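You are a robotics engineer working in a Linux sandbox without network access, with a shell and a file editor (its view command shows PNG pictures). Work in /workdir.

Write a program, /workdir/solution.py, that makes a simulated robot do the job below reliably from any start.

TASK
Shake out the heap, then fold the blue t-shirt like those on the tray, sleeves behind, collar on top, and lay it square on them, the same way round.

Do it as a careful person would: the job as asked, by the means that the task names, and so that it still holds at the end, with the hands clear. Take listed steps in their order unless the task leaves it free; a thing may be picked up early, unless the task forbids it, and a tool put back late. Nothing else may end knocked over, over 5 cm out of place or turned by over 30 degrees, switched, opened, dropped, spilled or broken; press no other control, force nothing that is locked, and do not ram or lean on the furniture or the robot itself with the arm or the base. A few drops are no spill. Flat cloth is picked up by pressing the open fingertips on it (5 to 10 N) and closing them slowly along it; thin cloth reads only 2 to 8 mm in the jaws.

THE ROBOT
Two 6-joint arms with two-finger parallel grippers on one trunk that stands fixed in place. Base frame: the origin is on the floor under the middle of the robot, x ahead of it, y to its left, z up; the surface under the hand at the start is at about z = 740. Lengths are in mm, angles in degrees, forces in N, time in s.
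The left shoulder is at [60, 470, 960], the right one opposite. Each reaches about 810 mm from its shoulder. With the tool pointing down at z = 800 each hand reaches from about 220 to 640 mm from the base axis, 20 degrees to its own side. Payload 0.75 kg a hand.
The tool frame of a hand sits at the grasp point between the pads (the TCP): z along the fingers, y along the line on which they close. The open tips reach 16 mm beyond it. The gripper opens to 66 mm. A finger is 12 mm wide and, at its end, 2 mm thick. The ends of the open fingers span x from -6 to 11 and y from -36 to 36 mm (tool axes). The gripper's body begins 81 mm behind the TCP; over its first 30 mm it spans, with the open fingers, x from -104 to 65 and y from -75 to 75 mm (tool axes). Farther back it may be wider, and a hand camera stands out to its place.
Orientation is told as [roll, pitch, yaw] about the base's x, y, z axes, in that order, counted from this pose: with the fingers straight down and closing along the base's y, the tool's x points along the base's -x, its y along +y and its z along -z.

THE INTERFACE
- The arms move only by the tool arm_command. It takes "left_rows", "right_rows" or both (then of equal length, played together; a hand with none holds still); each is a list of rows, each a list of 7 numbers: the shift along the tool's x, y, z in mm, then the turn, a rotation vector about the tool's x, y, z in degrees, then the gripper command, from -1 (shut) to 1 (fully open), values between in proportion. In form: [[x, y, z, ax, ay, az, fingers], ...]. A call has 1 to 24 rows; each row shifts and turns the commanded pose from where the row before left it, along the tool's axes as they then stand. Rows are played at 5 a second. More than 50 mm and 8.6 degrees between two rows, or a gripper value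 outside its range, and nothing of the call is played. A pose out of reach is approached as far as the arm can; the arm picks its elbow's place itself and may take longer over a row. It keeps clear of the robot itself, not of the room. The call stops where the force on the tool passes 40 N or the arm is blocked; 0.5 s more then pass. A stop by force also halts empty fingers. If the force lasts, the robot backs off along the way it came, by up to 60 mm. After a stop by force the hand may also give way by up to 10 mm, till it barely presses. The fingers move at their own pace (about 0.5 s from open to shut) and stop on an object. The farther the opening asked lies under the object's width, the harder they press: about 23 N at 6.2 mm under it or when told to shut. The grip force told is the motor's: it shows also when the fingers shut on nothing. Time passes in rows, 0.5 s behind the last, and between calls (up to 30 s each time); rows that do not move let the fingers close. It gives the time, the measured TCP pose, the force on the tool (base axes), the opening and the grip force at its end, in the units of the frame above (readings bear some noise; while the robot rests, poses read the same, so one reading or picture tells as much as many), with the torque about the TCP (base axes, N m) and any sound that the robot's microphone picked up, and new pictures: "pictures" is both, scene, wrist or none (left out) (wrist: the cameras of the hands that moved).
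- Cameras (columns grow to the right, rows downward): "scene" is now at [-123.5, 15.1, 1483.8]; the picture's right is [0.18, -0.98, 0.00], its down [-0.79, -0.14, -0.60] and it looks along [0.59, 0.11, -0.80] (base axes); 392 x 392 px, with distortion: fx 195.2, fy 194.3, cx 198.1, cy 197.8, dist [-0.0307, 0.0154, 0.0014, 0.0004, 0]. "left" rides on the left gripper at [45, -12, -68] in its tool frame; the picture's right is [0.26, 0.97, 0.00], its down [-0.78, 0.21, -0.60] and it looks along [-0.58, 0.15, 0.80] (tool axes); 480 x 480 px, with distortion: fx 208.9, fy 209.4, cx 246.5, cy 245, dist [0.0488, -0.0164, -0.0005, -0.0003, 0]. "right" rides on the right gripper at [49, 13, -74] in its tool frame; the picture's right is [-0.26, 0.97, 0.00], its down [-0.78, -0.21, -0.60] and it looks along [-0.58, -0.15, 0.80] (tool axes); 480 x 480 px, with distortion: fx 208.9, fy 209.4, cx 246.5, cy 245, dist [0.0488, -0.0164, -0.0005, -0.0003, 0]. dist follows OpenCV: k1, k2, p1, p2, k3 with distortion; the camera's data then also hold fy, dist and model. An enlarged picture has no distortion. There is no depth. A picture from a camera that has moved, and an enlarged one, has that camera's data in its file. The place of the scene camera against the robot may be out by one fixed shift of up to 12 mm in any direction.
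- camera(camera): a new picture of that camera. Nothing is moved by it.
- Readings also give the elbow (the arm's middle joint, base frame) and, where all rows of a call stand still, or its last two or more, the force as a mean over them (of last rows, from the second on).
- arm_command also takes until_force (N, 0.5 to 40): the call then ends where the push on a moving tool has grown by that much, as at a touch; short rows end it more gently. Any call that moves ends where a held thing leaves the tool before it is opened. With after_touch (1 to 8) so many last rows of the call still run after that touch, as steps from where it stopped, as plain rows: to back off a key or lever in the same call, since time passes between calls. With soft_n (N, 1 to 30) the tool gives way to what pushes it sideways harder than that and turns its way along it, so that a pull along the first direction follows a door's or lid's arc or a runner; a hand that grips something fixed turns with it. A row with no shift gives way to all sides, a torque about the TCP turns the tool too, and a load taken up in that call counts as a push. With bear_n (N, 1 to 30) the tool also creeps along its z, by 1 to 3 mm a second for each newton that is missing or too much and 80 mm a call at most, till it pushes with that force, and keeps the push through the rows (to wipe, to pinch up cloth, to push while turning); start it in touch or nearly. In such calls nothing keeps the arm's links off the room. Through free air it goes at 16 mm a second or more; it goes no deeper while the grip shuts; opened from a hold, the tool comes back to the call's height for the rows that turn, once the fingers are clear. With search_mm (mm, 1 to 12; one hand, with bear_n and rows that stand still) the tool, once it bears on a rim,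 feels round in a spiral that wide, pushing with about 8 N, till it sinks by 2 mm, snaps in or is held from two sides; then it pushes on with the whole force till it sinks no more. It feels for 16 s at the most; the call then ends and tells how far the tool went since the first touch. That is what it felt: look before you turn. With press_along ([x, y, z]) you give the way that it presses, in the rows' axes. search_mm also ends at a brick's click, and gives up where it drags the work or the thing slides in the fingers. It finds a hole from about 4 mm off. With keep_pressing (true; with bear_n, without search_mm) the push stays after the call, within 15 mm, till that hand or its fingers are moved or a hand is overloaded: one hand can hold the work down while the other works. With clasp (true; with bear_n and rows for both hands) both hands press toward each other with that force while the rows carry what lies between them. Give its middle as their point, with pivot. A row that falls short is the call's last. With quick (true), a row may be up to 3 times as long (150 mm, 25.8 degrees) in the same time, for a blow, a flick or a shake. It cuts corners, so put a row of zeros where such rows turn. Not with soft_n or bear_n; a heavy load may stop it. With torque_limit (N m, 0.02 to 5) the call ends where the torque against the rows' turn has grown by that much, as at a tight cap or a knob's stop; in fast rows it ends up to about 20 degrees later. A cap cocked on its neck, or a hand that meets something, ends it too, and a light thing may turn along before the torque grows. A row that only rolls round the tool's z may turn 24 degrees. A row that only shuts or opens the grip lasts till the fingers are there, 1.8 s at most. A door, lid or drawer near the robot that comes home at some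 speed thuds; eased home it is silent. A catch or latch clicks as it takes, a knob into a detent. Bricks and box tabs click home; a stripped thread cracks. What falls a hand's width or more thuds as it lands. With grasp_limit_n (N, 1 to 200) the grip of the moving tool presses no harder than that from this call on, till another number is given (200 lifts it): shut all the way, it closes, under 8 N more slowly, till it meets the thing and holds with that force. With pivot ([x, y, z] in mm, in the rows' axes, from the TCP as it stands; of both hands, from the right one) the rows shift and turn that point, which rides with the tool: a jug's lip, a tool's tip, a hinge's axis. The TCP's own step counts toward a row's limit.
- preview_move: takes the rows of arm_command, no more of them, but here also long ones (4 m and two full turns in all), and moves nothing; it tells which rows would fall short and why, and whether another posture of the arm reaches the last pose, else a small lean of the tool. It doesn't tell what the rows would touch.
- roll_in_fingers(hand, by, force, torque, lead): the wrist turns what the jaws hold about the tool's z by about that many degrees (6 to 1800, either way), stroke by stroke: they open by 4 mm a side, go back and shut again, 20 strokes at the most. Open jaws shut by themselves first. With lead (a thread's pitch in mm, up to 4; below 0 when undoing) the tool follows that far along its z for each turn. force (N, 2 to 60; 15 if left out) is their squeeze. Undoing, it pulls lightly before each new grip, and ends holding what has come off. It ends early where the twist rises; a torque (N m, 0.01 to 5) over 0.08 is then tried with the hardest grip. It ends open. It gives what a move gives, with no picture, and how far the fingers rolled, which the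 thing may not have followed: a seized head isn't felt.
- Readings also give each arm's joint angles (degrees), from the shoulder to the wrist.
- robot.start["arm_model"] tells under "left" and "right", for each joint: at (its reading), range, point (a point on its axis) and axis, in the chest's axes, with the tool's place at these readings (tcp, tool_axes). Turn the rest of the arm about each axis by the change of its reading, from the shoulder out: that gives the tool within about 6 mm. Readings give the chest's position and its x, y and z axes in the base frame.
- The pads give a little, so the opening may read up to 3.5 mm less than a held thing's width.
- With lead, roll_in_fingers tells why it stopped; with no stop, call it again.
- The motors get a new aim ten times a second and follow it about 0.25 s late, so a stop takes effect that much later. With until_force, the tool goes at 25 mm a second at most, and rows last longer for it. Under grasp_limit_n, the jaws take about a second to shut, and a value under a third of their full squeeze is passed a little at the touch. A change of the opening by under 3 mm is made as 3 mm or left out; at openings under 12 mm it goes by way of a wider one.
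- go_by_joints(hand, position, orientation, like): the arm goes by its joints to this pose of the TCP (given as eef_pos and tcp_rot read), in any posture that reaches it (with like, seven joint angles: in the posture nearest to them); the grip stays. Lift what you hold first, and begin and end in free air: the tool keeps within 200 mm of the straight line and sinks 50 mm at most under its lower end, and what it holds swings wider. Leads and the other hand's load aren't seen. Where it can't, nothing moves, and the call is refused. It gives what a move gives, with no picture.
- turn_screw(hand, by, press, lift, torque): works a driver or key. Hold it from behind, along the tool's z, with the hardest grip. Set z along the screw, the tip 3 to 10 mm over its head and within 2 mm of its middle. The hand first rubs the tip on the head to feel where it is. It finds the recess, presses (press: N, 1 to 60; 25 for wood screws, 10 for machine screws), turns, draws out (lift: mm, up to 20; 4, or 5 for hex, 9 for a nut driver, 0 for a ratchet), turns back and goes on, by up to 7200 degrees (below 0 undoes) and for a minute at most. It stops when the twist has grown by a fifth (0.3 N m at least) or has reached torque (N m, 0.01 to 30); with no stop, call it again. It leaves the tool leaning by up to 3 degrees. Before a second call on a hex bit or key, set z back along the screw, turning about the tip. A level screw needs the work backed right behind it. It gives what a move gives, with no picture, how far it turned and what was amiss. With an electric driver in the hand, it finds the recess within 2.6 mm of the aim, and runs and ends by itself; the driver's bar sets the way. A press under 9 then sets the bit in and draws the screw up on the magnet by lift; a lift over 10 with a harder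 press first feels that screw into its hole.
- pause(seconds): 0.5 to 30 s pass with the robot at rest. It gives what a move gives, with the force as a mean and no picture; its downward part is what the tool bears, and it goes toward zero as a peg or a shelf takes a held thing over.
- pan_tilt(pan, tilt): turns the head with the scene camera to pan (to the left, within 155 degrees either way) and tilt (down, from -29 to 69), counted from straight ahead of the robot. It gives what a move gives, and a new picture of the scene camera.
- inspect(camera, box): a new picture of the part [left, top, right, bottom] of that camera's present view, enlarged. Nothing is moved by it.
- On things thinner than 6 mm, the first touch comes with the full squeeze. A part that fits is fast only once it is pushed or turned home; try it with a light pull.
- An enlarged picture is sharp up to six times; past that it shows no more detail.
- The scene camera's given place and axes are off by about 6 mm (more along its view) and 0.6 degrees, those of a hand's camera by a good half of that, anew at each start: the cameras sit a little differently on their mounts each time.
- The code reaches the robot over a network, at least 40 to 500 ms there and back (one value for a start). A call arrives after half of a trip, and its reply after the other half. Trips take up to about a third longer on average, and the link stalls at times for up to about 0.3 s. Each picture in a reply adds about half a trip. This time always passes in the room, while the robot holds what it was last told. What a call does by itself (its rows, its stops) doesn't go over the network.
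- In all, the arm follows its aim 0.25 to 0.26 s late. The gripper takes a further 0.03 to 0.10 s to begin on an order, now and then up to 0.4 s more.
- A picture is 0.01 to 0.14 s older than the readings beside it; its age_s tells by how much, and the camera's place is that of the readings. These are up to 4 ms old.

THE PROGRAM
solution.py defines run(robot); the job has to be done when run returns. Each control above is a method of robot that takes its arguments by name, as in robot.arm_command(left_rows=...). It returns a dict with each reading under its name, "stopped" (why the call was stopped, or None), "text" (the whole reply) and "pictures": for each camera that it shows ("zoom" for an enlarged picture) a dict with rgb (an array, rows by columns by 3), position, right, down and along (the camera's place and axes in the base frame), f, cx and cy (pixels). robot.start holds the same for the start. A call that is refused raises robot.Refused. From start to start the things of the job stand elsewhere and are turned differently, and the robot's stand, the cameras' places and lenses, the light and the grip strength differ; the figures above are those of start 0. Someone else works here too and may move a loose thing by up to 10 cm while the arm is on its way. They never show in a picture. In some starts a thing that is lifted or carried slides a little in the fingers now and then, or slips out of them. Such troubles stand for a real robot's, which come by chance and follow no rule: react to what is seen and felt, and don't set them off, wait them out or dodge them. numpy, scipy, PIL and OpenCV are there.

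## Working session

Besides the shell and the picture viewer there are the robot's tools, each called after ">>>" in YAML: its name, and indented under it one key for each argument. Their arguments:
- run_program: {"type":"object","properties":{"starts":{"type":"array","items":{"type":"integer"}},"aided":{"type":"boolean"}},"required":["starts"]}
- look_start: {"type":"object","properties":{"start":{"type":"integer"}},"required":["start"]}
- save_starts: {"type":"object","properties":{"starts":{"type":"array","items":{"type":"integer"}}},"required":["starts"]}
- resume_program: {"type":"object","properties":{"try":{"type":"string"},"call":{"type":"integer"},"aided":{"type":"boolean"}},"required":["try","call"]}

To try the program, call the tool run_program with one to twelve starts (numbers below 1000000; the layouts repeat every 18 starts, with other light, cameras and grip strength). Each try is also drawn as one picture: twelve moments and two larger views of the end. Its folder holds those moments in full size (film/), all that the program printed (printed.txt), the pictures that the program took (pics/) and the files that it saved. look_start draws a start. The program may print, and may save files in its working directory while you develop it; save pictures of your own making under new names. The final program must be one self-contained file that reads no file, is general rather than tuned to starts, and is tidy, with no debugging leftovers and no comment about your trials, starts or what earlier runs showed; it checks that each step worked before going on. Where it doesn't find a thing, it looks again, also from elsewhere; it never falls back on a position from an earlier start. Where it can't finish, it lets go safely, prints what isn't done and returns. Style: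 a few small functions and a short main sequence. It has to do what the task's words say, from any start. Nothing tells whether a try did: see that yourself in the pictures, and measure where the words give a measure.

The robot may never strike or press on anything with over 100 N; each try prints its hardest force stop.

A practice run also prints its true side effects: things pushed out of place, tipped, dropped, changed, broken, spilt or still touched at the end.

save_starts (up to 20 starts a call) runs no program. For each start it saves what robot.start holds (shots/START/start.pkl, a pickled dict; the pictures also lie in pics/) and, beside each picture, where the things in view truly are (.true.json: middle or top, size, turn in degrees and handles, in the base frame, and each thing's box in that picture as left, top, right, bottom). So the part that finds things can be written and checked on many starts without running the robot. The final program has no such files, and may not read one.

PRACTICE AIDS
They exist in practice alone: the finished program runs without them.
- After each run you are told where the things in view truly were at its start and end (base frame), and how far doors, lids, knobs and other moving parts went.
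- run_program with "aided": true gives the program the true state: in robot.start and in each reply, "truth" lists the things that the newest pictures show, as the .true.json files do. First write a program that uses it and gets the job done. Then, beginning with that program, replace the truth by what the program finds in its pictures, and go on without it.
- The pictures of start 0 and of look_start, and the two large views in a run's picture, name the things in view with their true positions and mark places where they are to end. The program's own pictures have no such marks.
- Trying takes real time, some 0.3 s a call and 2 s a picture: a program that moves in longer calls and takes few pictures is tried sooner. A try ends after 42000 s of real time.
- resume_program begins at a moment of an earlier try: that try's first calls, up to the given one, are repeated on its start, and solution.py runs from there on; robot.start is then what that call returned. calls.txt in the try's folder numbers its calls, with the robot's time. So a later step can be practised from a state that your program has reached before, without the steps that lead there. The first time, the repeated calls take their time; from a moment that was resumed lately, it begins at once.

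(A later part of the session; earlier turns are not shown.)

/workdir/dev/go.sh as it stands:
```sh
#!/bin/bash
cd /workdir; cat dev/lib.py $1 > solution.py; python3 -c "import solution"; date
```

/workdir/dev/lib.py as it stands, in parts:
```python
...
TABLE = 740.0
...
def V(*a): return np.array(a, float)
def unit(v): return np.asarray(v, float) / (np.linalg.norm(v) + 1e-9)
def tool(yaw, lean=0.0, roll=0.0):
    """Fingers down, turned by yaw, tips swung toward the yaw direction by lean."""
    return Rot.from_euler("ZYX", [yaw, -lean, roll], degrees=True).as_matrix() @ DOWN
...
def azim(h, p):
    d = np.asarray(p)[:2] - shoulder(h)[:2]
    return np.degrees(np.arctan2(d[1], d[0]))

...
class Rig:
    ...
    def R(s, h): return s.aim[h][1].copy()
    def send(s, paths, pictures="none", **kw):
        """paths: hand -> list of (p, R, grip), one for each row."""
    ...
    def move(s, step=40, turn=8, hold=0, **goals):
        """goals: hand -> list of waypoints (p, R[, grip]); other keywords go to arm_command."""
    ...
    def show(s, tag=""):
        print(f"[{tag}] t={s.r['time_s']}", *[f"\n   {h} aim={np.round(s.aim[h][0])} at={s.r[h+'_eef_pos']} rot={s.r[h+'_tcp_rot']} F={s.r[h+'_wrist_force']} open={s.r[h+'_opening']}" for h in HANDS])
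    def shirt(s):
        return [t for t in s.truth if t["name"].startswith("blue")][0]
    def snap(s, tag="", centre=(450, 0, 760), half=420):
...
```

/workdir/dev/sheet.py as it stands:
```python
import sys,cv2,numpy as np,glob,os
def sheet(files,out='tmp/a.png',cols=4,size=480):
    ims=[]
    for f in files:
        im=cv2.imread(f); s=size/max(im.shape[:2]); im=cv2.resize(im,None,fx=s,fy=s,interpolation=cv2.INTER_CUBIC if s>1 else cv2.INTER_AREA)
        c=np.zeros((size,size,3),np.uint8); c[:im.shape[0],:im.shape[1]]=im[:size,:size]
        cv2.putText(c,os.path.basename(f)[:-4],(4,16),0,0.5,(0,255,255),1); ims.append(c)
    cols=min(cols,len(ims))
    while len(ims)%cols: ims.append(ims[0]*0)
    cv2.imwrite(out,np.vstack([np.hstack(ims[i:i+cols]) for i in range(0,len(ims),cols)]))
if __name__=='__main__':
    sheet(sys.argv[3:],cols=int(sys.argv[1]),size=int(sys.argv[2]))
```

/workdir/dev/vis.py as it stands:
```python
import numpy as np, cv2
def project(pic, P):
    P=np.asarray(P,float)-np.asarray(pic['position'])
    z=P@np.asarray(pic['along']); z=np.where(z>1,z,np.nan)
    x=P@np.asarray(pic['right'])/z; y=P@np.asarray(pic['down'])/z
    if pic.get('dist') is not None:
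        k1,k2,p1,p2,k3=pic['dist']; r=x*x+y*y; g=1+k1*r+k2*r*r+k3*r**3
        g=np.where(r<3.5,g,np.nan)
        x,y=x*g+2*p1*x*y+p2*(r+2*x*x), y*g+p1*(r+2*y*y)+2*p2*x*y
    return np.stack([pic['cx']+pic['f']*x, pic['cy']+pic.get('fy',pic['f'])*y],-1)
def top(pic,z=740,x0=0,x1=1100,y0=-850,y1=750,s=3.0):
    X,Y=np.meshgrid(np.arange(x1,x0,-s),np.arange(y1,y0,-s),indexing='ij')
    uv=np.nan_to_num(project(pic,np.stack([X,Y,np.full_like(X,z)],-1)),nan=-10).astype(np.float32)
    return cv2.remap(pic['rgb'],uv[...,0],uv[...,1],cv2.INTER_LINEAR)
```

View /workdir/tmp/a.png

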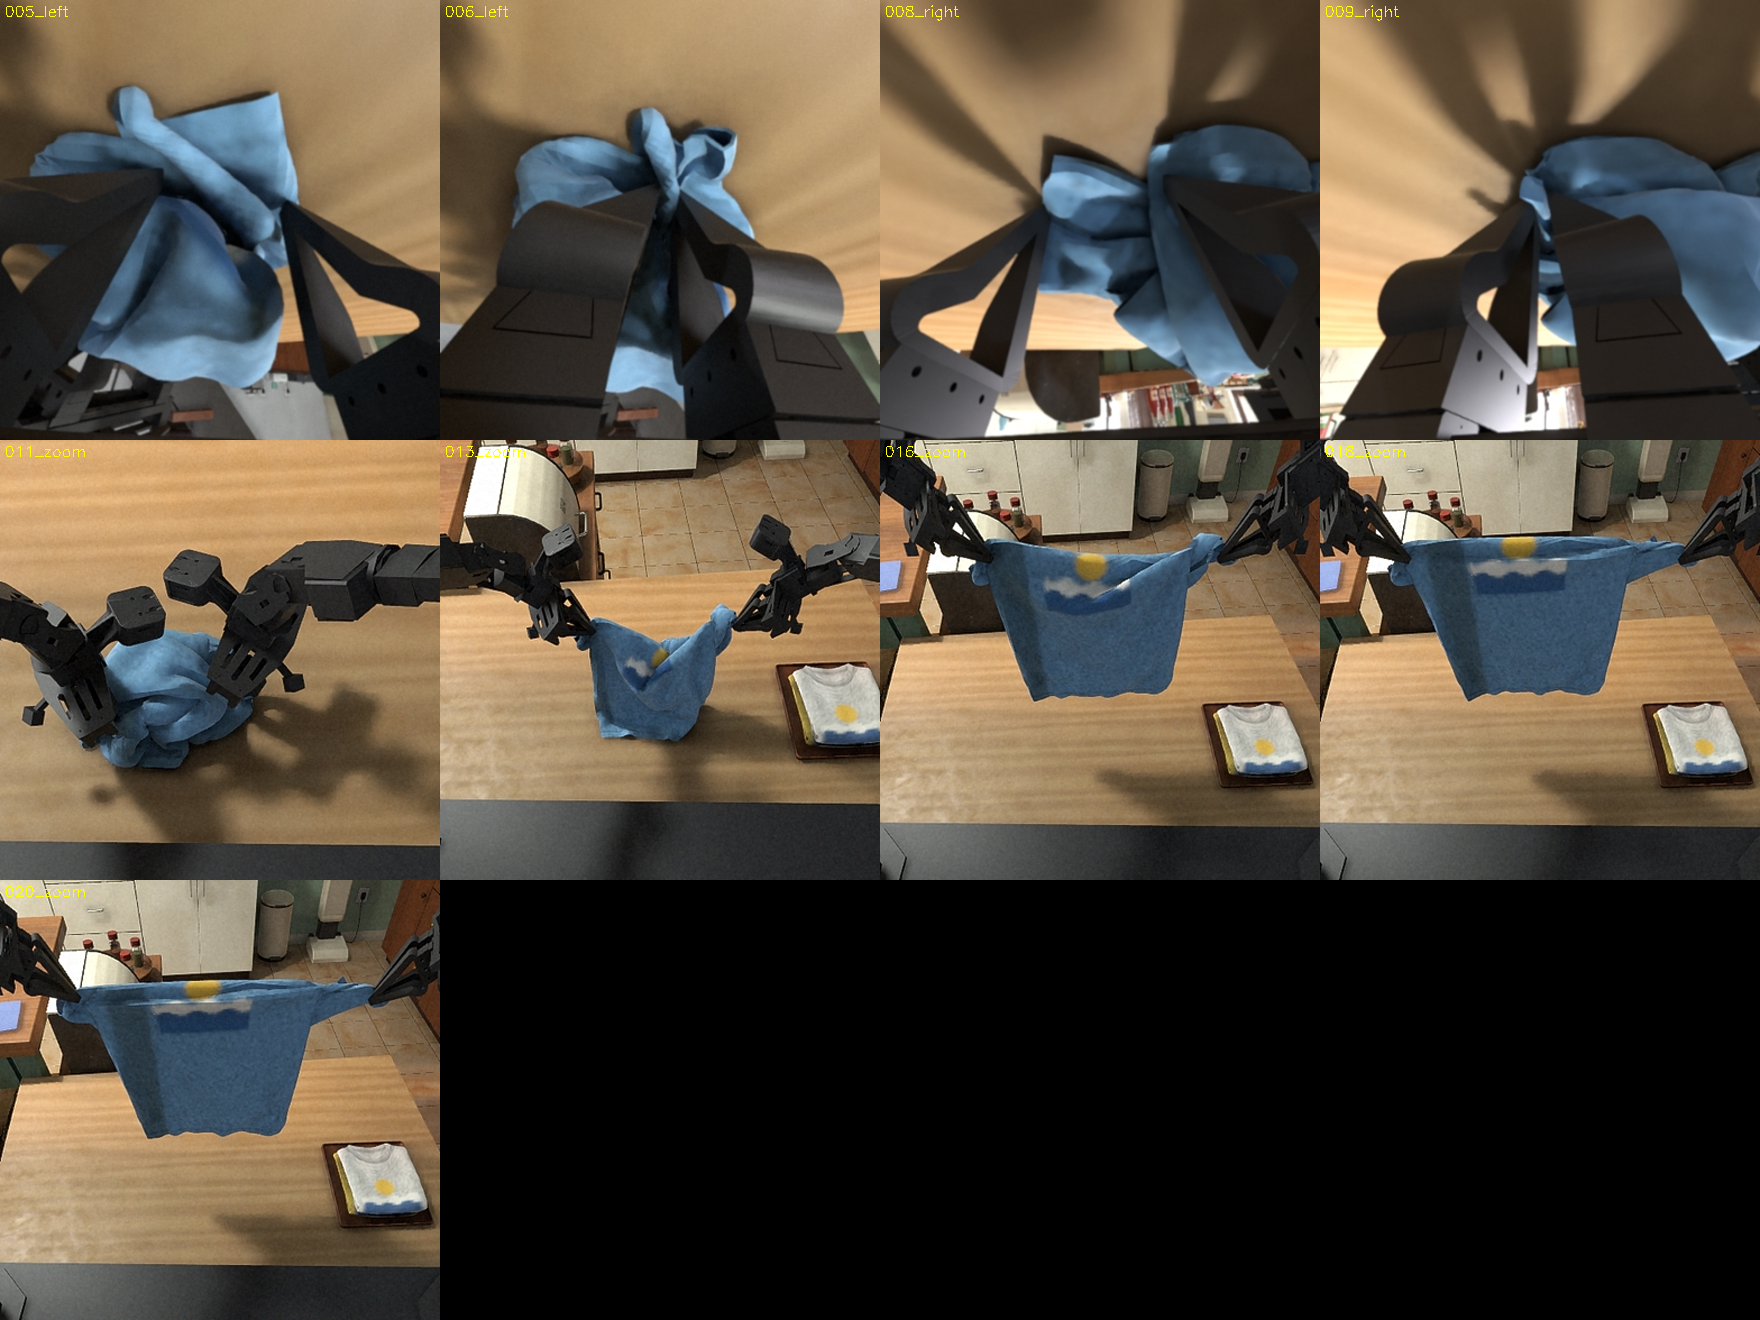

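```bash
cd /workdir; ls runs dev; cat runs/004_start4/calls.txt; pip list 2>/dev/null | head -40; which gcc g++ cc
```

```text
dev:
e1.py
go.sh
lib.py
sheet.py
vis.py

runs:
002_start3
003_start4
004_start4
1 2.5 s arm_command
2 4.1 s arm_command
3 5.7 s arm_command
4 7.8 s arm_command
5 17.2 s arm_command
6 19.6 s arm_command
7 24.4 s arm_command
8 25.0 s inspect
9 27.6 s arm_command
10 28.1 s inspect
11 30.5 s arm_command
12 30.9 s inspect
13 32.3 s arm_command
14 32.8 s inspect
15 34.1 s arm_command
16 34.6 s inspectwhich: no gcc in (/usr/local/sbin:/usr/local/bin:/usr/sbin:/usr/bin:/sbin:/bin)
which: no g++ in (/usr/local/sbin:/usr/local/bin:/usr/sbin:/usr/bin:/sbin:/bin)
which: no cc in (/usr/local/sbin:/usr/local/bin:/usr/sbin:/usr/bin:/sbin:/bin)
```

```bash
cd /workdir; python3 -c "
import sys; sys.path.insert(0,'dev')
from vis import *
import pickle
def ray(p,u,v):
    K=np.array([[p['f'],0,p['cx']],[0,p['fy'],p['cy']],[0,0,1]])
    x,y=cv2.undistortPoints(np.array([[[u,v]]],float),K,p['dist'])[0,0]
    return p['along']+x*p['right']+y*p['down']
s=pickle.load(open('shots/0/start.pkl','rb'))
for z in (800,820,840,860,880):
    out=[]
    for c,pts in (('right',[(100,95),(200,55),(300,12)]),('scene',[(66,216),(200,236),(300,250)])):
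        p=s['pictures'][c]
        for u,v in pts:
            d=ray(p,u,v); out.append(np.round(p['position']+d*(z-p['position'][2])/d[2])[:2].tolist())
    print(z,out)
"
cat > dev/e2.py <<'EOF'
def pinch(rig, goals, force=6, opening=1.0, pics="none"):
    rig.move(**{h: [(V(p[0], p[1], TABLE + 16) - R[:, 2] * 70, R, opening), (V(p[0], p[1], TABLE + 16) - R[:, 2] * 8, R, opening)] for h, (p, R) in goals.items()})
    rig.send({h: [(*rig.aim[h], g) for g in [opening] * 3] for h in goals}, bear_n=force); rig.show("bear")
    rig.send({h: [(*rig.aim[h], g) for g in np.linspace(opening, -1, 4)[1:]] for h in goals}, bear_n=force, pictures=pics); rig.show("shut")

def run(robot):
    t0 = time.time(); print("begin", t0 % 10000)
    def stamp(tag): print("   real", tag, round(time.time() - t0), "sim", rig.r["time_s"])
    rig = Rig(robot)
    t = rig.shirt()
    a, b = V(*t["own_corners"][2]), V(*t["own_corners"][3])
    c = V(*t["centre"])
    if a[1] < b[1]: a, b = b, a
    a = a + unit((c - a) * V(1, 1, 0)) * 5; b = b + unit((c - b) * V(1, 1, 0)) * 5
    RL, RR = tool(azim("left", a) - 10, 25), tool(azim("right", b) + 10, 25)
    rig.move(left=(a + V(0, 50, 160), RL), right=(b + V(0, -50, 160), RR)); stamp("free")
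    pinch(rig, {"left": (a, RL), "right": (b, RR)}); stamp("pinch")
    RL, RR = tool(-50, 45), tool(50, 45)
    rig.move(left=[(V(480, 130, 1000), RL), (V(560, 215, 1100),)], right=[(V(480, -130, 1000), RR), (V(560, -215, 1100),)]); rig.show(); stamp("lift")
    rig.snap("up", (500, 0, 950)); stamp("snap")
    rig.move(left=[(V(640, 215, 1000),), (V(330, 215, 775), tool(-60, 30))], right=[(V(640, -215, 1000),), (V(330, -215, 775), tool(60, 30))]); rig.show(); stamp("lay")
    rig.move(left=(None, None, 0.5), right=(None, None, 0.5))
    rig.move(left=(V(300, 380, 930), tool(-30, 0), 1), right=(V(300, -380, 930), tool(30, 0), 1)); stamp("away")
    rig.snap("laid", half=330)
    t = rig.shirt()
    a, b = V(*t["own_corners"][0]), V(*t["own_corners"][1])
    c = V(*t["centre"])
    if a[1] < b[1]: a, b = b, a
    a = a + unit((c - a) * V(1, 1, 0)) * 20; b = b + unit((c - b) * V(1, 1, 0)) * 20
    RL, RR = tool(-20, 30), tool(20, 30)
    pinch(rig, {"left": (a, RL), "right": (b, RR)}, pics="wrist"); stamp("pinch")
    RL, RR = tool(-20, 45), tool(20, 45)
    rig.move(left=[(V(500, 135, 950), RL), (V(400, 135, 1250), tool(-40, 65))], right=[(V(500, -135, 950), RR), (V(400, -135, 1250), tool(40, 65))]); rig.show(); stamp("lift")
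    rig.snap("up", (400, 0, 1000))
    rig.move(left=[(V(300, 135, 1170), tool(-40, 60)), (V(700, 135, 775), tool(-25, 50))], right=[(V(300, -135, 1170), tool(40, 60)), (V(700, -135, 775), tool(25, 50))]); rig.show(); stamp("lay")
    rig.move(left=(None, None, 0.5), right=(None, None, 0.5))
    rig.move(left=[(V(660, 150, 860),), (V(400, 450, 980), tool(-30, 0), 1)], right=[(V(660, -150, 860),), (V(400, -450, 980), tool(30, 0), 1)]); stamp("away")
    rig.snap("laid", half=330)
    print("end", time.time() % 10000)
EOF
dev/go.sh dev/e2.py
```

```text
800 [[178.0, -300.0], [174.0, -149.0], [170.0, -22.0], [193.0, 628.0], [203.0, 66.0], [212.0, -305.0]]
820 [[181.0, -289.0], [177.0, -146.0], [173.0, -26.0], [184.0, 610.0], [193.0, 65.0], [202.0, -295.0]]
840 [[183.0, -277.0], [180.0, -142.0], [176.0, -30.0], [174.0, 592.0], [184.0, 63.0], [192.0, -286.0]]
860 [[186.0, -266.0], [182.0, -139.0], [179.0, -34.0], [165.0, 574.0], [174.0, 62.0], [182.0, -277.0]]
880 [[188.0, -254.0], [185.0, -136.0], [182.0, -38.0], [156.0, 556.0], [165.0, 60.0], [172.0, -267.0]]
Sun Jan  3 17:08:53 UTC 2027
```

>>> run_program:
  starts: [4,0,5,7]
  aided: true

```text
start 4: the program ran to its end; ended at 55 s after 19 calls; force stops 0; side effects: none; picture: runs/005_start4/film.png
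truly, at the start (base frame, mm): blue t-shirt middle [392.0, 70.0, 774.0], its own corners (two of the hem, then the upper outer ends) [[314.0, 86.0, 741.0], [385.0, 75.0, 741.0], [409.0, -39.0, 741.0], [363.0, 159.0, 741.0]], the middle of its top edge [469.0, 21.0, 748.0], 20% lying open; folded white t-shirt middle [459.0, -394.0, 776.0], turned -86.0 degrees; folded yellow t-shirt middle [469.0, -392.0, 755.0], turned -88.0 degrees; linen tray middle [464.0, -389.0, 746.0], turned -87.0 degrees
truly, at the end (base frame, mm): blue t-shirt middle [525.0, -1.0, 745.0], its own corners (two of the hem, then the upper outer ends) [[748.0, 135.0, 742.0], [721.0, -153.0, 742.0], [443.0, -158.0, 741.0], [461.0, 166.0, 750.0]], the middle of its top edge [329.0, 2.0, 742.0], 89% lying open; folded white t-shirt middle [459.0, -394.0, 776.0], turned -86.0 degrees; folded yellow t-shirt middle [469.0, -392.0, 755.0], turned -88.0 degrees; linen tray middle [464.0, -389.0, 746.0], turned -87.0 degrees
   right aim=[409. -37. 758.] at=[408.7, -36.7, 758.5] rot=[0.5, -24.8, 60.9] F=[-6.0, -7.0, 6.2] open=66.0
[shut] t=13.4 
   left aim=[366. 152. 760.] at=[366.2, 152.4, 760.3] rot=[0.1, -25.7, -55.8] F=[-3.1, 3.3, 9.4] open=6.3 
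   right aim=[417. -35. 758.] at=[417.0, -34.8, 757.7] rot=[0.2, -25.6, 60.5] F=[-4.8, -8.7, 9.0] open=3.3
   real pinch 111 sim 13.4
[] t=16.6 
   left aim=[ 560.  215. 1100.] at=[559.7, 209.7, 1087.4] rot=[-0.6, -43.7, -49.7] F=[-8.2, 3.2, -3.8] open=6.0 
   right aim=[ 560. -215. 1100.] at=[553.9, -210.0, 1090.7] rot=[1.1, -44.3, 50.0] F=[-8.5, -2.9, -2.9] open=3.3
   real lift 146 sim 16.6
<up> own [[561, 176, 815], [556, -120, 813], [558, -207, 1075], [567, 202, 1079]] neck [585.0, 14.0, 973.0] open 0.15 top 1103.0
   real snap 152 sim 16.6
[] t=21.5 
   left aim=[330. 215. 775.] at=[335.1, 213.4, 774.7] rot=[0.4, -30.2, -60.3] F=[1.6, -1.2, 2.6] open=6.0 
   right aim=[ 330. -215.  775.] at=[329.3, -209.2, 775.5] rot=[-0.4, -30.7, 61.0] F=[-0.7, 0.4, -0.6] open=3.3
   real lay 197 sim 21.5
   real away 220 sim 25.8
<laid> own [[569, 197, 742], [577, -105, 750], [330, -193, 748], [333, 223, 761]] neck [435.0, 31.0, 746.0] open 0.65 top 781.0
[bear] t=31.4 
   left aim=[549. 180. 758.] at=[548.8, 179.7, 758.1] rot=[0.3, -29.5, -20.9] F=[-5.6, 3.6, 7.2] open=66.0 
   right aim=[552. -82. 761.] at=[551.8, -82.5, 761.3] rot=[0.3, -29.9, 20.6] F=[-8.4, -6.4, 7.2] open=66.0
[shut] t=38.6 
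   left aim=[552. 173. 757.] at=[552.4, 172.6, 757.0] rot=[-0.2, -30.3, -20.9] F=[-6.2, 1.1, 8.5] open=3.6 
   right aim=[555. -74. 761.] at=[554.8, -74.0, 761.2] rot=[0.5, -31.0, 21.5] F=[-8.3, -4.4, 9.4] open=3.6
   real pinch 305 sim 38.6
[] t=42.9 
   left aim=[ 400.  135. 1250.] at=[407.7, 133.7, 1226.4] rot=[0.4, -62.2, -39.7] F=[0.5, -1.7, -4.5] open=3.3 
   right aim=[ 400. -135. 1250.] at=[409.9, -133.9, 1227.4] rot=[0.2, -62.2, 38.8] F=[-0.4, 2.0, -4.8] open=3.3
   real lift 342 sim 42.9
<up> own [[425, 148, 1225], [433, -132, 1224], [421, -175, 899], [425, 175, 960]] neck [416.0, 14.0, 850.0] open 0.17 top 1245.0
[] t=48.4 
   left aim=[700. 135. 775.] at=[689.5, 130.1, 760.9] rot=[0.7, -48.5, -26.2] F=[-11.7, 3.0, 3.5] open=3.3 
   right aim=[ 700. -135.  775.] at=[688.7, -130.9, 763.2] rot=[0.2, -48.6, 25.4] F=[-12.6, -4.6, 5.0] open=3.3
   real lay 379 sim 48.4
   real away 400 sim 53.7
<laid> own [[748, 135, 742], [721, -153, 742], [443, -158, 741], [461, 166, 750]] neck [329.0, 2.0, 742.0] open 0.89 top 775.0
end 6581.707656145096

start 0: the program ran to its end; ended at 42 s after 19 calls; force stops 0; side effects: none; picture: runs/005_start0/film.png
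truly, at the start (base frame, mm): blue t-shirt middle [459.0, 52.0, 774.0], its own corners (two of the hem, then the upper outer ends) [[384.0, 78.0, 741.0], [453.0, 58.0, 741.0], [461.0, -58.0, 741.0], [442.0, 143.0, 741.0]], the middle of its top edge [529.0, -6.0, 748.0], 20% lying open
truly, at the end (base frame, mm): blue t-shirt middle [535.0, -17.0, 745.0], its own corners (two of the hem, then the upper outer ends) [[739.0, 148.0, 742.0], [736.0, -149.0, 742.0], [471.0, -165.0, 741.0], [441.0, 155.0, 741.0]], the middle of its top edge [340.0, -42.0, 742.0], 88% lying open; folded white t-shirt middle [306.0, -467.0, 776.0], turned -101.0 degrees; folded yellow t-shirt middle [316.0, -470.0, 755.0], turned -103.0 degrees; linen tray middle [312.0, -463.0, 746.0], turned -102.0 degrees
   right aim=[460. -57. 764.] at=[459.6, -57.4, 763.7] rot=[0.5, -24.9, 55.8] F=[-9.7, -11.0, 9.6] open=65.9
[shut] t=11.8 
   left aim=[448. 136. 758.] at=[447.6, 135.6, 758.4] rot=[0.0, -26.0, -50.6] F=[-5.0, 3.0, 9.1] open=6.8 
   right aim=[464. -55. 763.] at=[464.1, -54.8, 763.3] rot=[0.1, -25.4, 55.6] F=[-4.0, -5.7, 10.2] open=3.2
   real pinch 90 sim 11.8
[] t=14.6 
   left aim=[ 560.  215. 1100.] at=[558.7, 213.9, 1088.5] rot=[-0.7, -43.7, -49.8] F=[-9.2, 1.3, -2.6] open=6.7 
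   right aim=[ 560. -215. 1100.] at=[556.3, -207.3, 1091.0] rot=[1.0, -44.5, 49.9] F=[-9.2, -2.1, -3.5] open=3.2
   real lift 123 sim 14.6
<up> own [[593, 168, 821], [502, -54, 814], [562, -197, 1070], [561, 211, 1071]] neck [600.0, 36.0, 977.0] open 0.19 top 1102.0
   real snap 124 sim 14.6
[] t=18.3 
   left aim=[330. 215. 775.] at=[334.2, 214.0, 773.0] rot=[0.6, -30.0, -60.5] F=[1.0, -1.1, 1.5] open=6.7 
   right aim=[ 330. -215.  775.] at=[330.9, -211.0, 774.9] rot=[-0.1, -30.7, 60.2] F=[1.2, 1.3, 1.8] open=3.0
   real lay 163 sim 18.3
   real away 178 sim 21.7
<laid> own [[576, 231, 744], [566, -82, 741], [336, -190, 750], [329, 225, 747]] neck [430.0, 43.0, 746.0] open 0.64 top 782.0
[bear] t=26.1 
   left aim=[557. 214. 756.] at=[557.4, 213.9, 756.2] rot=[0.3, -29.4, -20.6] F=[-6.0, 3.6, 6.3] open=65.7 
   right aim=[542. -59. 764.] at=[542.2, -58.9, 764.5] rot=[0.5, -30.2, 20.3] F=[-8.7, -6.6, 8.6] open=65.7
[shut] t=29.3 
   left aim=[562. 205. 756.] at=[561.9, 205.4, 756.2] rot=[-0.4, -30.4, -20.8] F=[-5.6, 0.9, 8.9] open=4.4 
   right aim=[544. -52. 764.] at=[544.3, -52.0, 764.2] rot=[0.7, -30.8, 21.1] F=[-8.5, -4.6, 8.7] open=3.0
   real pinch 226 sim 29.3
[] t=32.8 
   left aim=[ 400.  135. 1250.] at=[408.7, 133.0, 1225.3] rot=[0.8, -62.0, -39.7] F=[0.5, -1.7, -4.0] open=4.4 
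   right aim=[ 400. -135. 1250.] at=[406.8, -134.5, 1223.8] rot=[-0.6, -62.3, 39.5] F=[0.4, 1.6, -3.8] open=2.9
   real lift 257 sim 32.8
<up> own [[422, 115, 1228], [448, -135, 1205], [431, -166, 925], [387, 188, 918]] neck [397.0, -27.0, 855.0] open 0.2 top 1257.0
[] t=37.3 
   left aim=[700. 135. 775.] at=[690.5, 134.2, 762.6] rot=[1.1, -48.4, -26.5] F=[-10.7, 4.1, 4.3] open=4.4 
   right aim=[ 700. -135.  775.] at=[691.6, -130.7, 766.6] rot=[-0.3, -48.9, 25.9] F=[-11.4, -3.5, 5.3] open=2.9
   real lay 294 sim 37.3
   real away 313 sim 41.9
<laid> own [[739, 148, 742], [736, -149, 742], [471, -165, 741], [441, 155, 741]] neck [340.0, -42.0, 742.0] open 0.88 top 771.0
end 6493.683415412903

start 5: the program ran to its end; ended at 44 s after 19 calls; force stops 0; side effects: none; picture: runs/005_start5/film.png
truly, at the start (base frame, mm): blue t-shirt middle [372.0, 30.0, 774.0], its own corners (two of the hem, then the upper outer ends) [[293.0, 18.0, 741.0], [364.0, 33.0, 741.0], [427.0, -65.0, 741.0], [313.0, 103.0, 741.0]], the middle of its top edge [461.0, 13.0, 748.0], 20% lying open; folded white t-shirt middle [395.0, -456.0, 776.0], turned -77.0 degrees; folded yellow t-shirt middle [406.0, -443.0, 755.0], turned -80.0 degrees; linen tray middle [399.0, -450.0, 746.0], turned -79.0 degrees
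truly, at the end (base frame, mm): blue t-shirt middle [531.0, -4.0, 746.0], its own corners (two of the hem, then the upper outer ends) [[733.0, 128.0, 742.0], [736.0, -130.0, 742.0], [458.0, -155.0, 741.0], [433.0, 196.0, 755.0]], the middle of its top edge [337.0, -24.0, 742.0], 87% lying open; folded white t-shirt middle [395.0, -456.0, 776.0], turned -77.0 degrees; folded yellow t-shirt middle [406.0, -443.0, 755.0], turned -80.0 degrees; linen tray middle [399.0, -450.0, 746.0], turned -79.0 degrees
 
   right aim=[426. -65. 757.] at=[425.6, -65.4, 757.3] rot=[0.1, -24.8, 57.8] F=[-4.1, -5.3, 3.1] open=65.9
[shut] t=12.5 
   left aim=[322.  93. 759.] at=[322.4, 92.6, 758.7] rot=[0.6, -26.0, -65.7] F=[-3.3, 6.0, 9.0] open=4.3 
   right aim=[430. -56. 756.] at=[430.0, -55.6, 756.4] rot=[-0.4, -25.9, 58.4] F=[-4.8, -6.0, 8.6] open=4.6
   real pinch 106 sim 12.5
[] t=15.5 
   left aim=[ 560.  215. 1100.] at=[558.3, 211.8, 1085.4] rot=[-0.9, -43.6, -49.2] F=[-7.3, 2.3, -3.4] open=4.1 
   right aim=[ 560. -215. 1100.] at=[556.2, -214.8, 1089.0] rot=[1.3, -43.9, 49.2] F=[-7.2, -1.7, -3.3] open=4.3
   real lift 148 sim 15.5
<up> own [[563, 192, 809], [577, -106, 788], [564, -209, 1080], [561, 207, 1088]] neck [568.0, 6.0, 980.0] open 0.14 top 1100.0
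   real snap 149 sim 15.5
[] t=19.1 
   left aim=[330. 215. 775.] at=[331.6, 215.7, 774.4] rot=[0.1, -30.1, -60.6] F=[0.8, -0.7, 0.5] open=4.1 
   right aim=[ 330. -215.  775.] at=[333.1, -210.7, 775.5] rot=[0.0, -30.5, 60.7] F=[0.6, 1.4, 0.5] open=4.3
   real lay 184 sim 19.1
   real away 201 sim 22.2
<laid> own [[572, 179, 752], [576, -96, 742], [329, -216, 758], [314, 209, 758]] neck [420.0, 5.0, 746.0] open 0.64 top 780.0
[bear] t=26.6 
   left aim=[550. 164. 758.] at=[549.9, 164.2, 757.7] rot=[0.0, -29.5, -20.4] F=[-6.8, 4.5, 8.7] open=65.9 
   right aim=[553. -82. 760.] at=[552.9, -82.5, 759.6] rot=[0.1, -29.6, 20.4] F=[-7.6, -5.6, 6.8] open=65.9
[shut] t=29.8 
   left aim=[553. 159. 758.] at=[553.4, 159.4, 758.2] rot=[-0.4, -30.3, -20.3] F=[-5.2, 1.6, 8.9] open=3.6 
   right aim=[558. -79. 758.] at=[557.9, -78.6, 758.4] rot=[0.6, -30.2, 20.0] F=[-7.7, -5.5, 8.3] open=4.1
   real pinch 240 sim 29.8
[] t=33.4 
   left aim=[ 400.  135. 1250.] at=[405.0, 132.5, 1223.9] rot=[0.3, -62.3, -39.7] F=[1.3, -3.2, -3.8] open=3.5 
   right aim=[ 400. -135. 1250.] at=[403.7, -128.5, 1225.4] rot=[-0.8, -62.4, 40.7] F=[0.0, 3.8, -3.7] open=3.8
   real lift 274 sim 33.4
<up> own [[437, 126, 1230], [437, -134, 1222], [413, -170, 936], [349, 185, 944]] neck [394.0, -24.0, 863.0] open 0.17 top 1248.0
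[] t=37.9 
   left aim=[700. 135. 775.] at=[688.0, 124.7, 760.5] rot=[0.5, -48.5, -26.9] F=[-10.5, 2.1, 3.4] open=3.5 
   right aim=[ 700. -135.  775.] at=[685.3, -121.0, 761.4] rot=[-0.7, -48.5, 27.3] F=[-11.5, -3.2, 2.7] open=3.8
   real lay 315 sim 37.9
   real away 336 sim 43.7
<laid> own [[733, 128, 742], [736, -130, 742], [458, -155, 741], [433, 196, 755]] neck [337.0, -24.0, 742.0] open 0.87 top 777.0
end 6517.158753871918

start 7: the program ran to its end; ended at 43 s after 19 calls; force stops 0; side effects: none; picture: runs/005_start7/film.png
truly, at the start (base frame, mm): blue t-shirt middle [368.0, 77.0, 774.0], its own corners (two of the hem, then the upper outer ends) [[288.0, 75.0, 741.0], [360.0, 81.0, 741.0], [409.0, -25.0, 741.0], [318.0, 157.0, 741.0]], the middle of its top edge [454.0, 48.0, 748.0], 20% lying open
truly, at the end (base frame, mm): blue t-shirt middle [531.0, -29.0, 745.0], its own corners (two of the hem, then the upper outer ends) [[734.0, 147.0, 750.0], [747.0, -142.0, 742.0], [460.0, -175.0, 741.0], [433.0, 127.0, 741.0]], the middle of its top edge [337.0, -51.0, 745.0], 89% lying open; folded white t-shirt middle [385.0, -469.0, 776.0], turned -82.0 degrees; folded yellow t-shirt middle [395.0, -464.0, 755.0], turned -85.0 degrees; linen tray middle [390.0, -464.0, 746.0], turned -83.0 degrees
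 right aim=[408. -23. 760.] at=[407.8, -22.6, 760.2] rot=[0.0, -24.7, 62.0] F=[-4.1, -6.5, 4.1] open=66.0
[shut] t=12.6 
   left aim=[321. 147. 761.] at=[321.4, 147.1, 761.0] rot=[0.0, -26.0, -60.8] F=[-3.9, 4.5, 10.2] open=5.9 
   right aim=[416. -20. 758.] at=[416.3, -19.8, 757.9] rot=[0.0, -25.5, 61.6] F=[-5.2, -9.1, 8.2] open=4.0
   real pinch 106 sim 12.6
[] t=15.6 
   left aim=[ 560.  215. 1100.] at=[553.7, 215.2, 1088.0] rot=[-0.6, -44.1, -49.7] F=[-9.0, 0.9, -3.9] open=5.9 
   right aim=[ 560. -215. 1100.] at=[553.7, -208.2, 1091.0] rot=[0.9, -44.5, 50.3] F=[-7.8, -1.7, -3.1] open=3.9
   real lift 147 sim 15.6
<up> own [[568, 198, 817], [596, -104, 808], [559, -205, 1073], [555, 213, 1075]] neck [575.0, 23.0, 982.0] open 0.13 top 1101.0
   real snap 148 sim 15.6
[] t=19.4 
   left aim=[330. 215. 775.] at=[332.7, 214.9, 772.8] rot=[0.5, -30.0, -60.0] F=[0.6, 0.6, 0.5] open=5.9 
   right aim=[ 330. -215.  775.] at=[329.6, -205.8, 774.1] rot=[0.0, -30.7, 60.4] F=[0.8, -0.4, 1.5] open=3.9
   real lay 186 sim 19.4
   real away 202 sim 22.9
<laid> own [[581, 216, 744], [588, -87, 742], [337, -210, 748], [334, 208, 758]] neck [439.0, 21.0, 746.0] open 0.64 top 785.0
[bear] t=27.4 
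   left aim=[562. 203. 763.] at=[562.3, 202.9, 762.6] rot=[-0.1, -29.8, -19.8] F=[-6.1, 4.1, 9.6] open=65.6 
   right aim=[560. -65. 761.] at=[560.5, -65.0, 760.8] rot=[0.2, -30.2, 20.7] F=[-9.3, -7.4, 7.4] open=65.8
[shut] t=30.0 
   left aim=[564. 196. 762.] at=[563.5, 196.1, 762.4] rot=[0.0, -30.6, -20.6] F=[-5.8, 1.8, 8.9] open=2.8 
   right aim=[563. -57. 761.] at=[562.7, -56.7, 761.0] rot=[0.9, -30.7, 20.9] F=[-7.9, -4.7, 8.4] open=4.0
   real pinch 245 sim 30.0
[] t=33.7 
   left aim=[ 400.  135. 1250.] at=[408.4, 134.5, 1227.0] rot=[-0.4, -62.2, -39.1] F=[0.5, -3.0, -4.8] open=2.8 
   right aim=[ 400. -135. 1250.] at=[407.5, -130.7, 1226.9] rot=[0.3, -62.2, 39.4] F=[0.0, 2.8, -4.0] open=3.9
   real lift 279 sim 33.7
<up> own [[438, 141, 1225], [441, -122, 1228], [432, -188, 920], [400, 158, 922]] neck [394.0, -49.0, 851.0] open 0.21 top 1252.0
[] t=38.3 
   left aim=[700. 135. 775.] at=[692.0, 125.7, 763.7] rot=[-0.1, -48.9, -25.6] F=[-10.8, 3.1, 5.6] open=2.8 
   right aim=[ 700. -135.  775.] at=[691.2, -131.3, 763.6] rot=[-0.4, -48.7, 26.4] F=[-10.1, -4.0, 6.0] open=3.9
   real lay 314 sim 38.3
   real away 332 sim 42.9
<laid> own [[734, 147, 750], [747, -142, 742], [460, -175, 741], [433, 127, 741]] neck [337.0, -51.0, 745.0] open 0.89 top 778.0
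end 6513.216050863266
```

```bash
cd /workdir; for d in $(ls -d runs/* | tail -4); do echo $d; grep -E "begin|end|real|<|!!" $d/printed.txt; done; python3 dev/sheet.py 4 440 $(for d in $(ls -d runs/* | tail -4); do ls $d/pics/*zoom.png; done)
```

```text
runs/005_start0
begin 6180.669771432877
   real free 2 sim 2.2
   real pinch 90 sim 11.8
   real lift 123 sim 14.6
<up> own [[593, 168, 821], [502, -54, 814], [562, -197, 1070], [561, 211, 1071]] neck [600.0, 36.0, 977.0] open 0.19 top 1102.0
   real snap 124 sim 14.6
   real lay 163 sim 18.3
   real away 178 sim 21.7
<laid> own [[576, 231, 744], [566, -82, 741], [336, -190, 750], [329, 225, 747]] neck [430.0, 43.0, 746.0] open 0.64 top 782.0
   real pinch 226 sim 29.3
   real lift 257 sim 32.8
<up> own [[422, 115, 1228], [448, -135, 1205], [431, -166, 925], [387, 188, 918]] neck [397.0, -27.0, 855.0] open 0.2 top 1257.0
   real lay 294 sim 37.3
   real away 313 sim 41.9
<laid> own [[739, 148, 742], [736, -149, 742], [471, -165, 741], [441, 155, 741]] neck [340.0, -42.0, 742.0] open 0.88 top 771.0
end 6493.683415412903
runs/005_start4
begin 6180.5678544044495
   real free 2 sim 2.7
   real pinch 111 sim 13.4
   real lift 146 sim 16.6
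<up> own [[561, 176, 815], [556, -120, 813], [558, -207, 1075], [567, 202, 1079]] neck [585.0, 14.0, 973.0] open 0.15 top 1103.0
   real snap 152 sim 16.6
   real lay 197 sim 21.5
   real away 220 sim 25.8
<laid> own [[569, 197, 742], [577, -105, 750], [330, -193, 748], [333, 223, 761]] neck [435.0, 31.0, 746.0] open 0.65 top 781.0
   real pinch 305 sim 38.6
   real lift 342 sim 42.9
<up> own [[425, 148, 1225], [433, -132, 1224], [421, -175, 899], [425, 175, 960]] neck [416.0, 14.0, 850.0] open 0.17 top 1245.0
   real lay 379 sim 48.4
   real away 400 sim 53.7
<laid> own [[748, 135, 742], [721, -153, 742], [443, -158, 741], [461, 166, 750]] neck [329.0, 2.0, 742.0] open 0.89 top 775.0
end 6581.707656145096
runs/005_start5
begin 6180.667551517487
   real free 2 sim 2.5
   real pinch 106 sim 12.5
   real lift 148 sim 15.5
<up> own [[563, 192, 809], [577, -106, 788], [564, -209, 1080], [561, 207, 1088]] neck [568.0, 6.0, 980.0] open 0.14 top 1100.0
   real snap 149 sim 15.5
   real lay 184 sim 19.1
   real away 201 sim 22.2
<laid> own [[572, 179, 752], [576, -96, 742], [329, -216, 758], [314, 209, 758]] neck [420.0, 5.0, 746.0] open 0.64 top 780.0
   real pinch 240 sim 29.8
   real lift 274 sim 33.4
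<up> own [[437, 126, 1230], [437, -134, 1222], [413, -170, 936], [349, 185, 944]] neck [394.0, -24.0, 863.0] open 0.17 top 1248.0
   real lay 315 sim 37.9
   real away 336 sim 43.7
<laid> own [[733, 128, 742], [736, -130, 742], [458, -155, 741], [433, 196, 755]] neck [337.0, -24.0, 742.0] open 0.87 top 777.0
end 6517.158753871918
runs/005_start7
begin 6180.437559127808
   real free 2 sim 2.4
   real pinch 106 sim 12.6
   real lift 147 sim 15.6
<up> own [[568, 198, 817], [596, -104, 808], [559, -205, 1073], [555, 213, 1075]] neck [575.0, 23.0, 982.0] open 0.13 top 1101.0
   real snap 148 sim 15.6
   real lay 186 sim 19.4
   real away 202 sim 22.9
<laid> own [[581, 216, 744], [588, -87, 742], [337, -210, 748], [334, 208, 758]] neck [439.0, 21.0, 746.0] open 0.64 top 785.0
   real pinch 245 sim 30.0
   real lift 279 sim 33.7
<up> own [[438, 141, 1225], [441, -122, 1228], [432, -188, 920], [400, 158, 922]] neck [394.0, -49.0, 851.0] open 0.21 top 1252.0
   real lay 314 sim 38.3
   real away 332 sim 42.9
<laid> own [[734, 147, 750], [747, -142, 742], [460, -175, 741], [433, 127, 741]] neck [337.0, -51.0, 745.0] open 0.89 top 778.0
end 6513.216050863266
```

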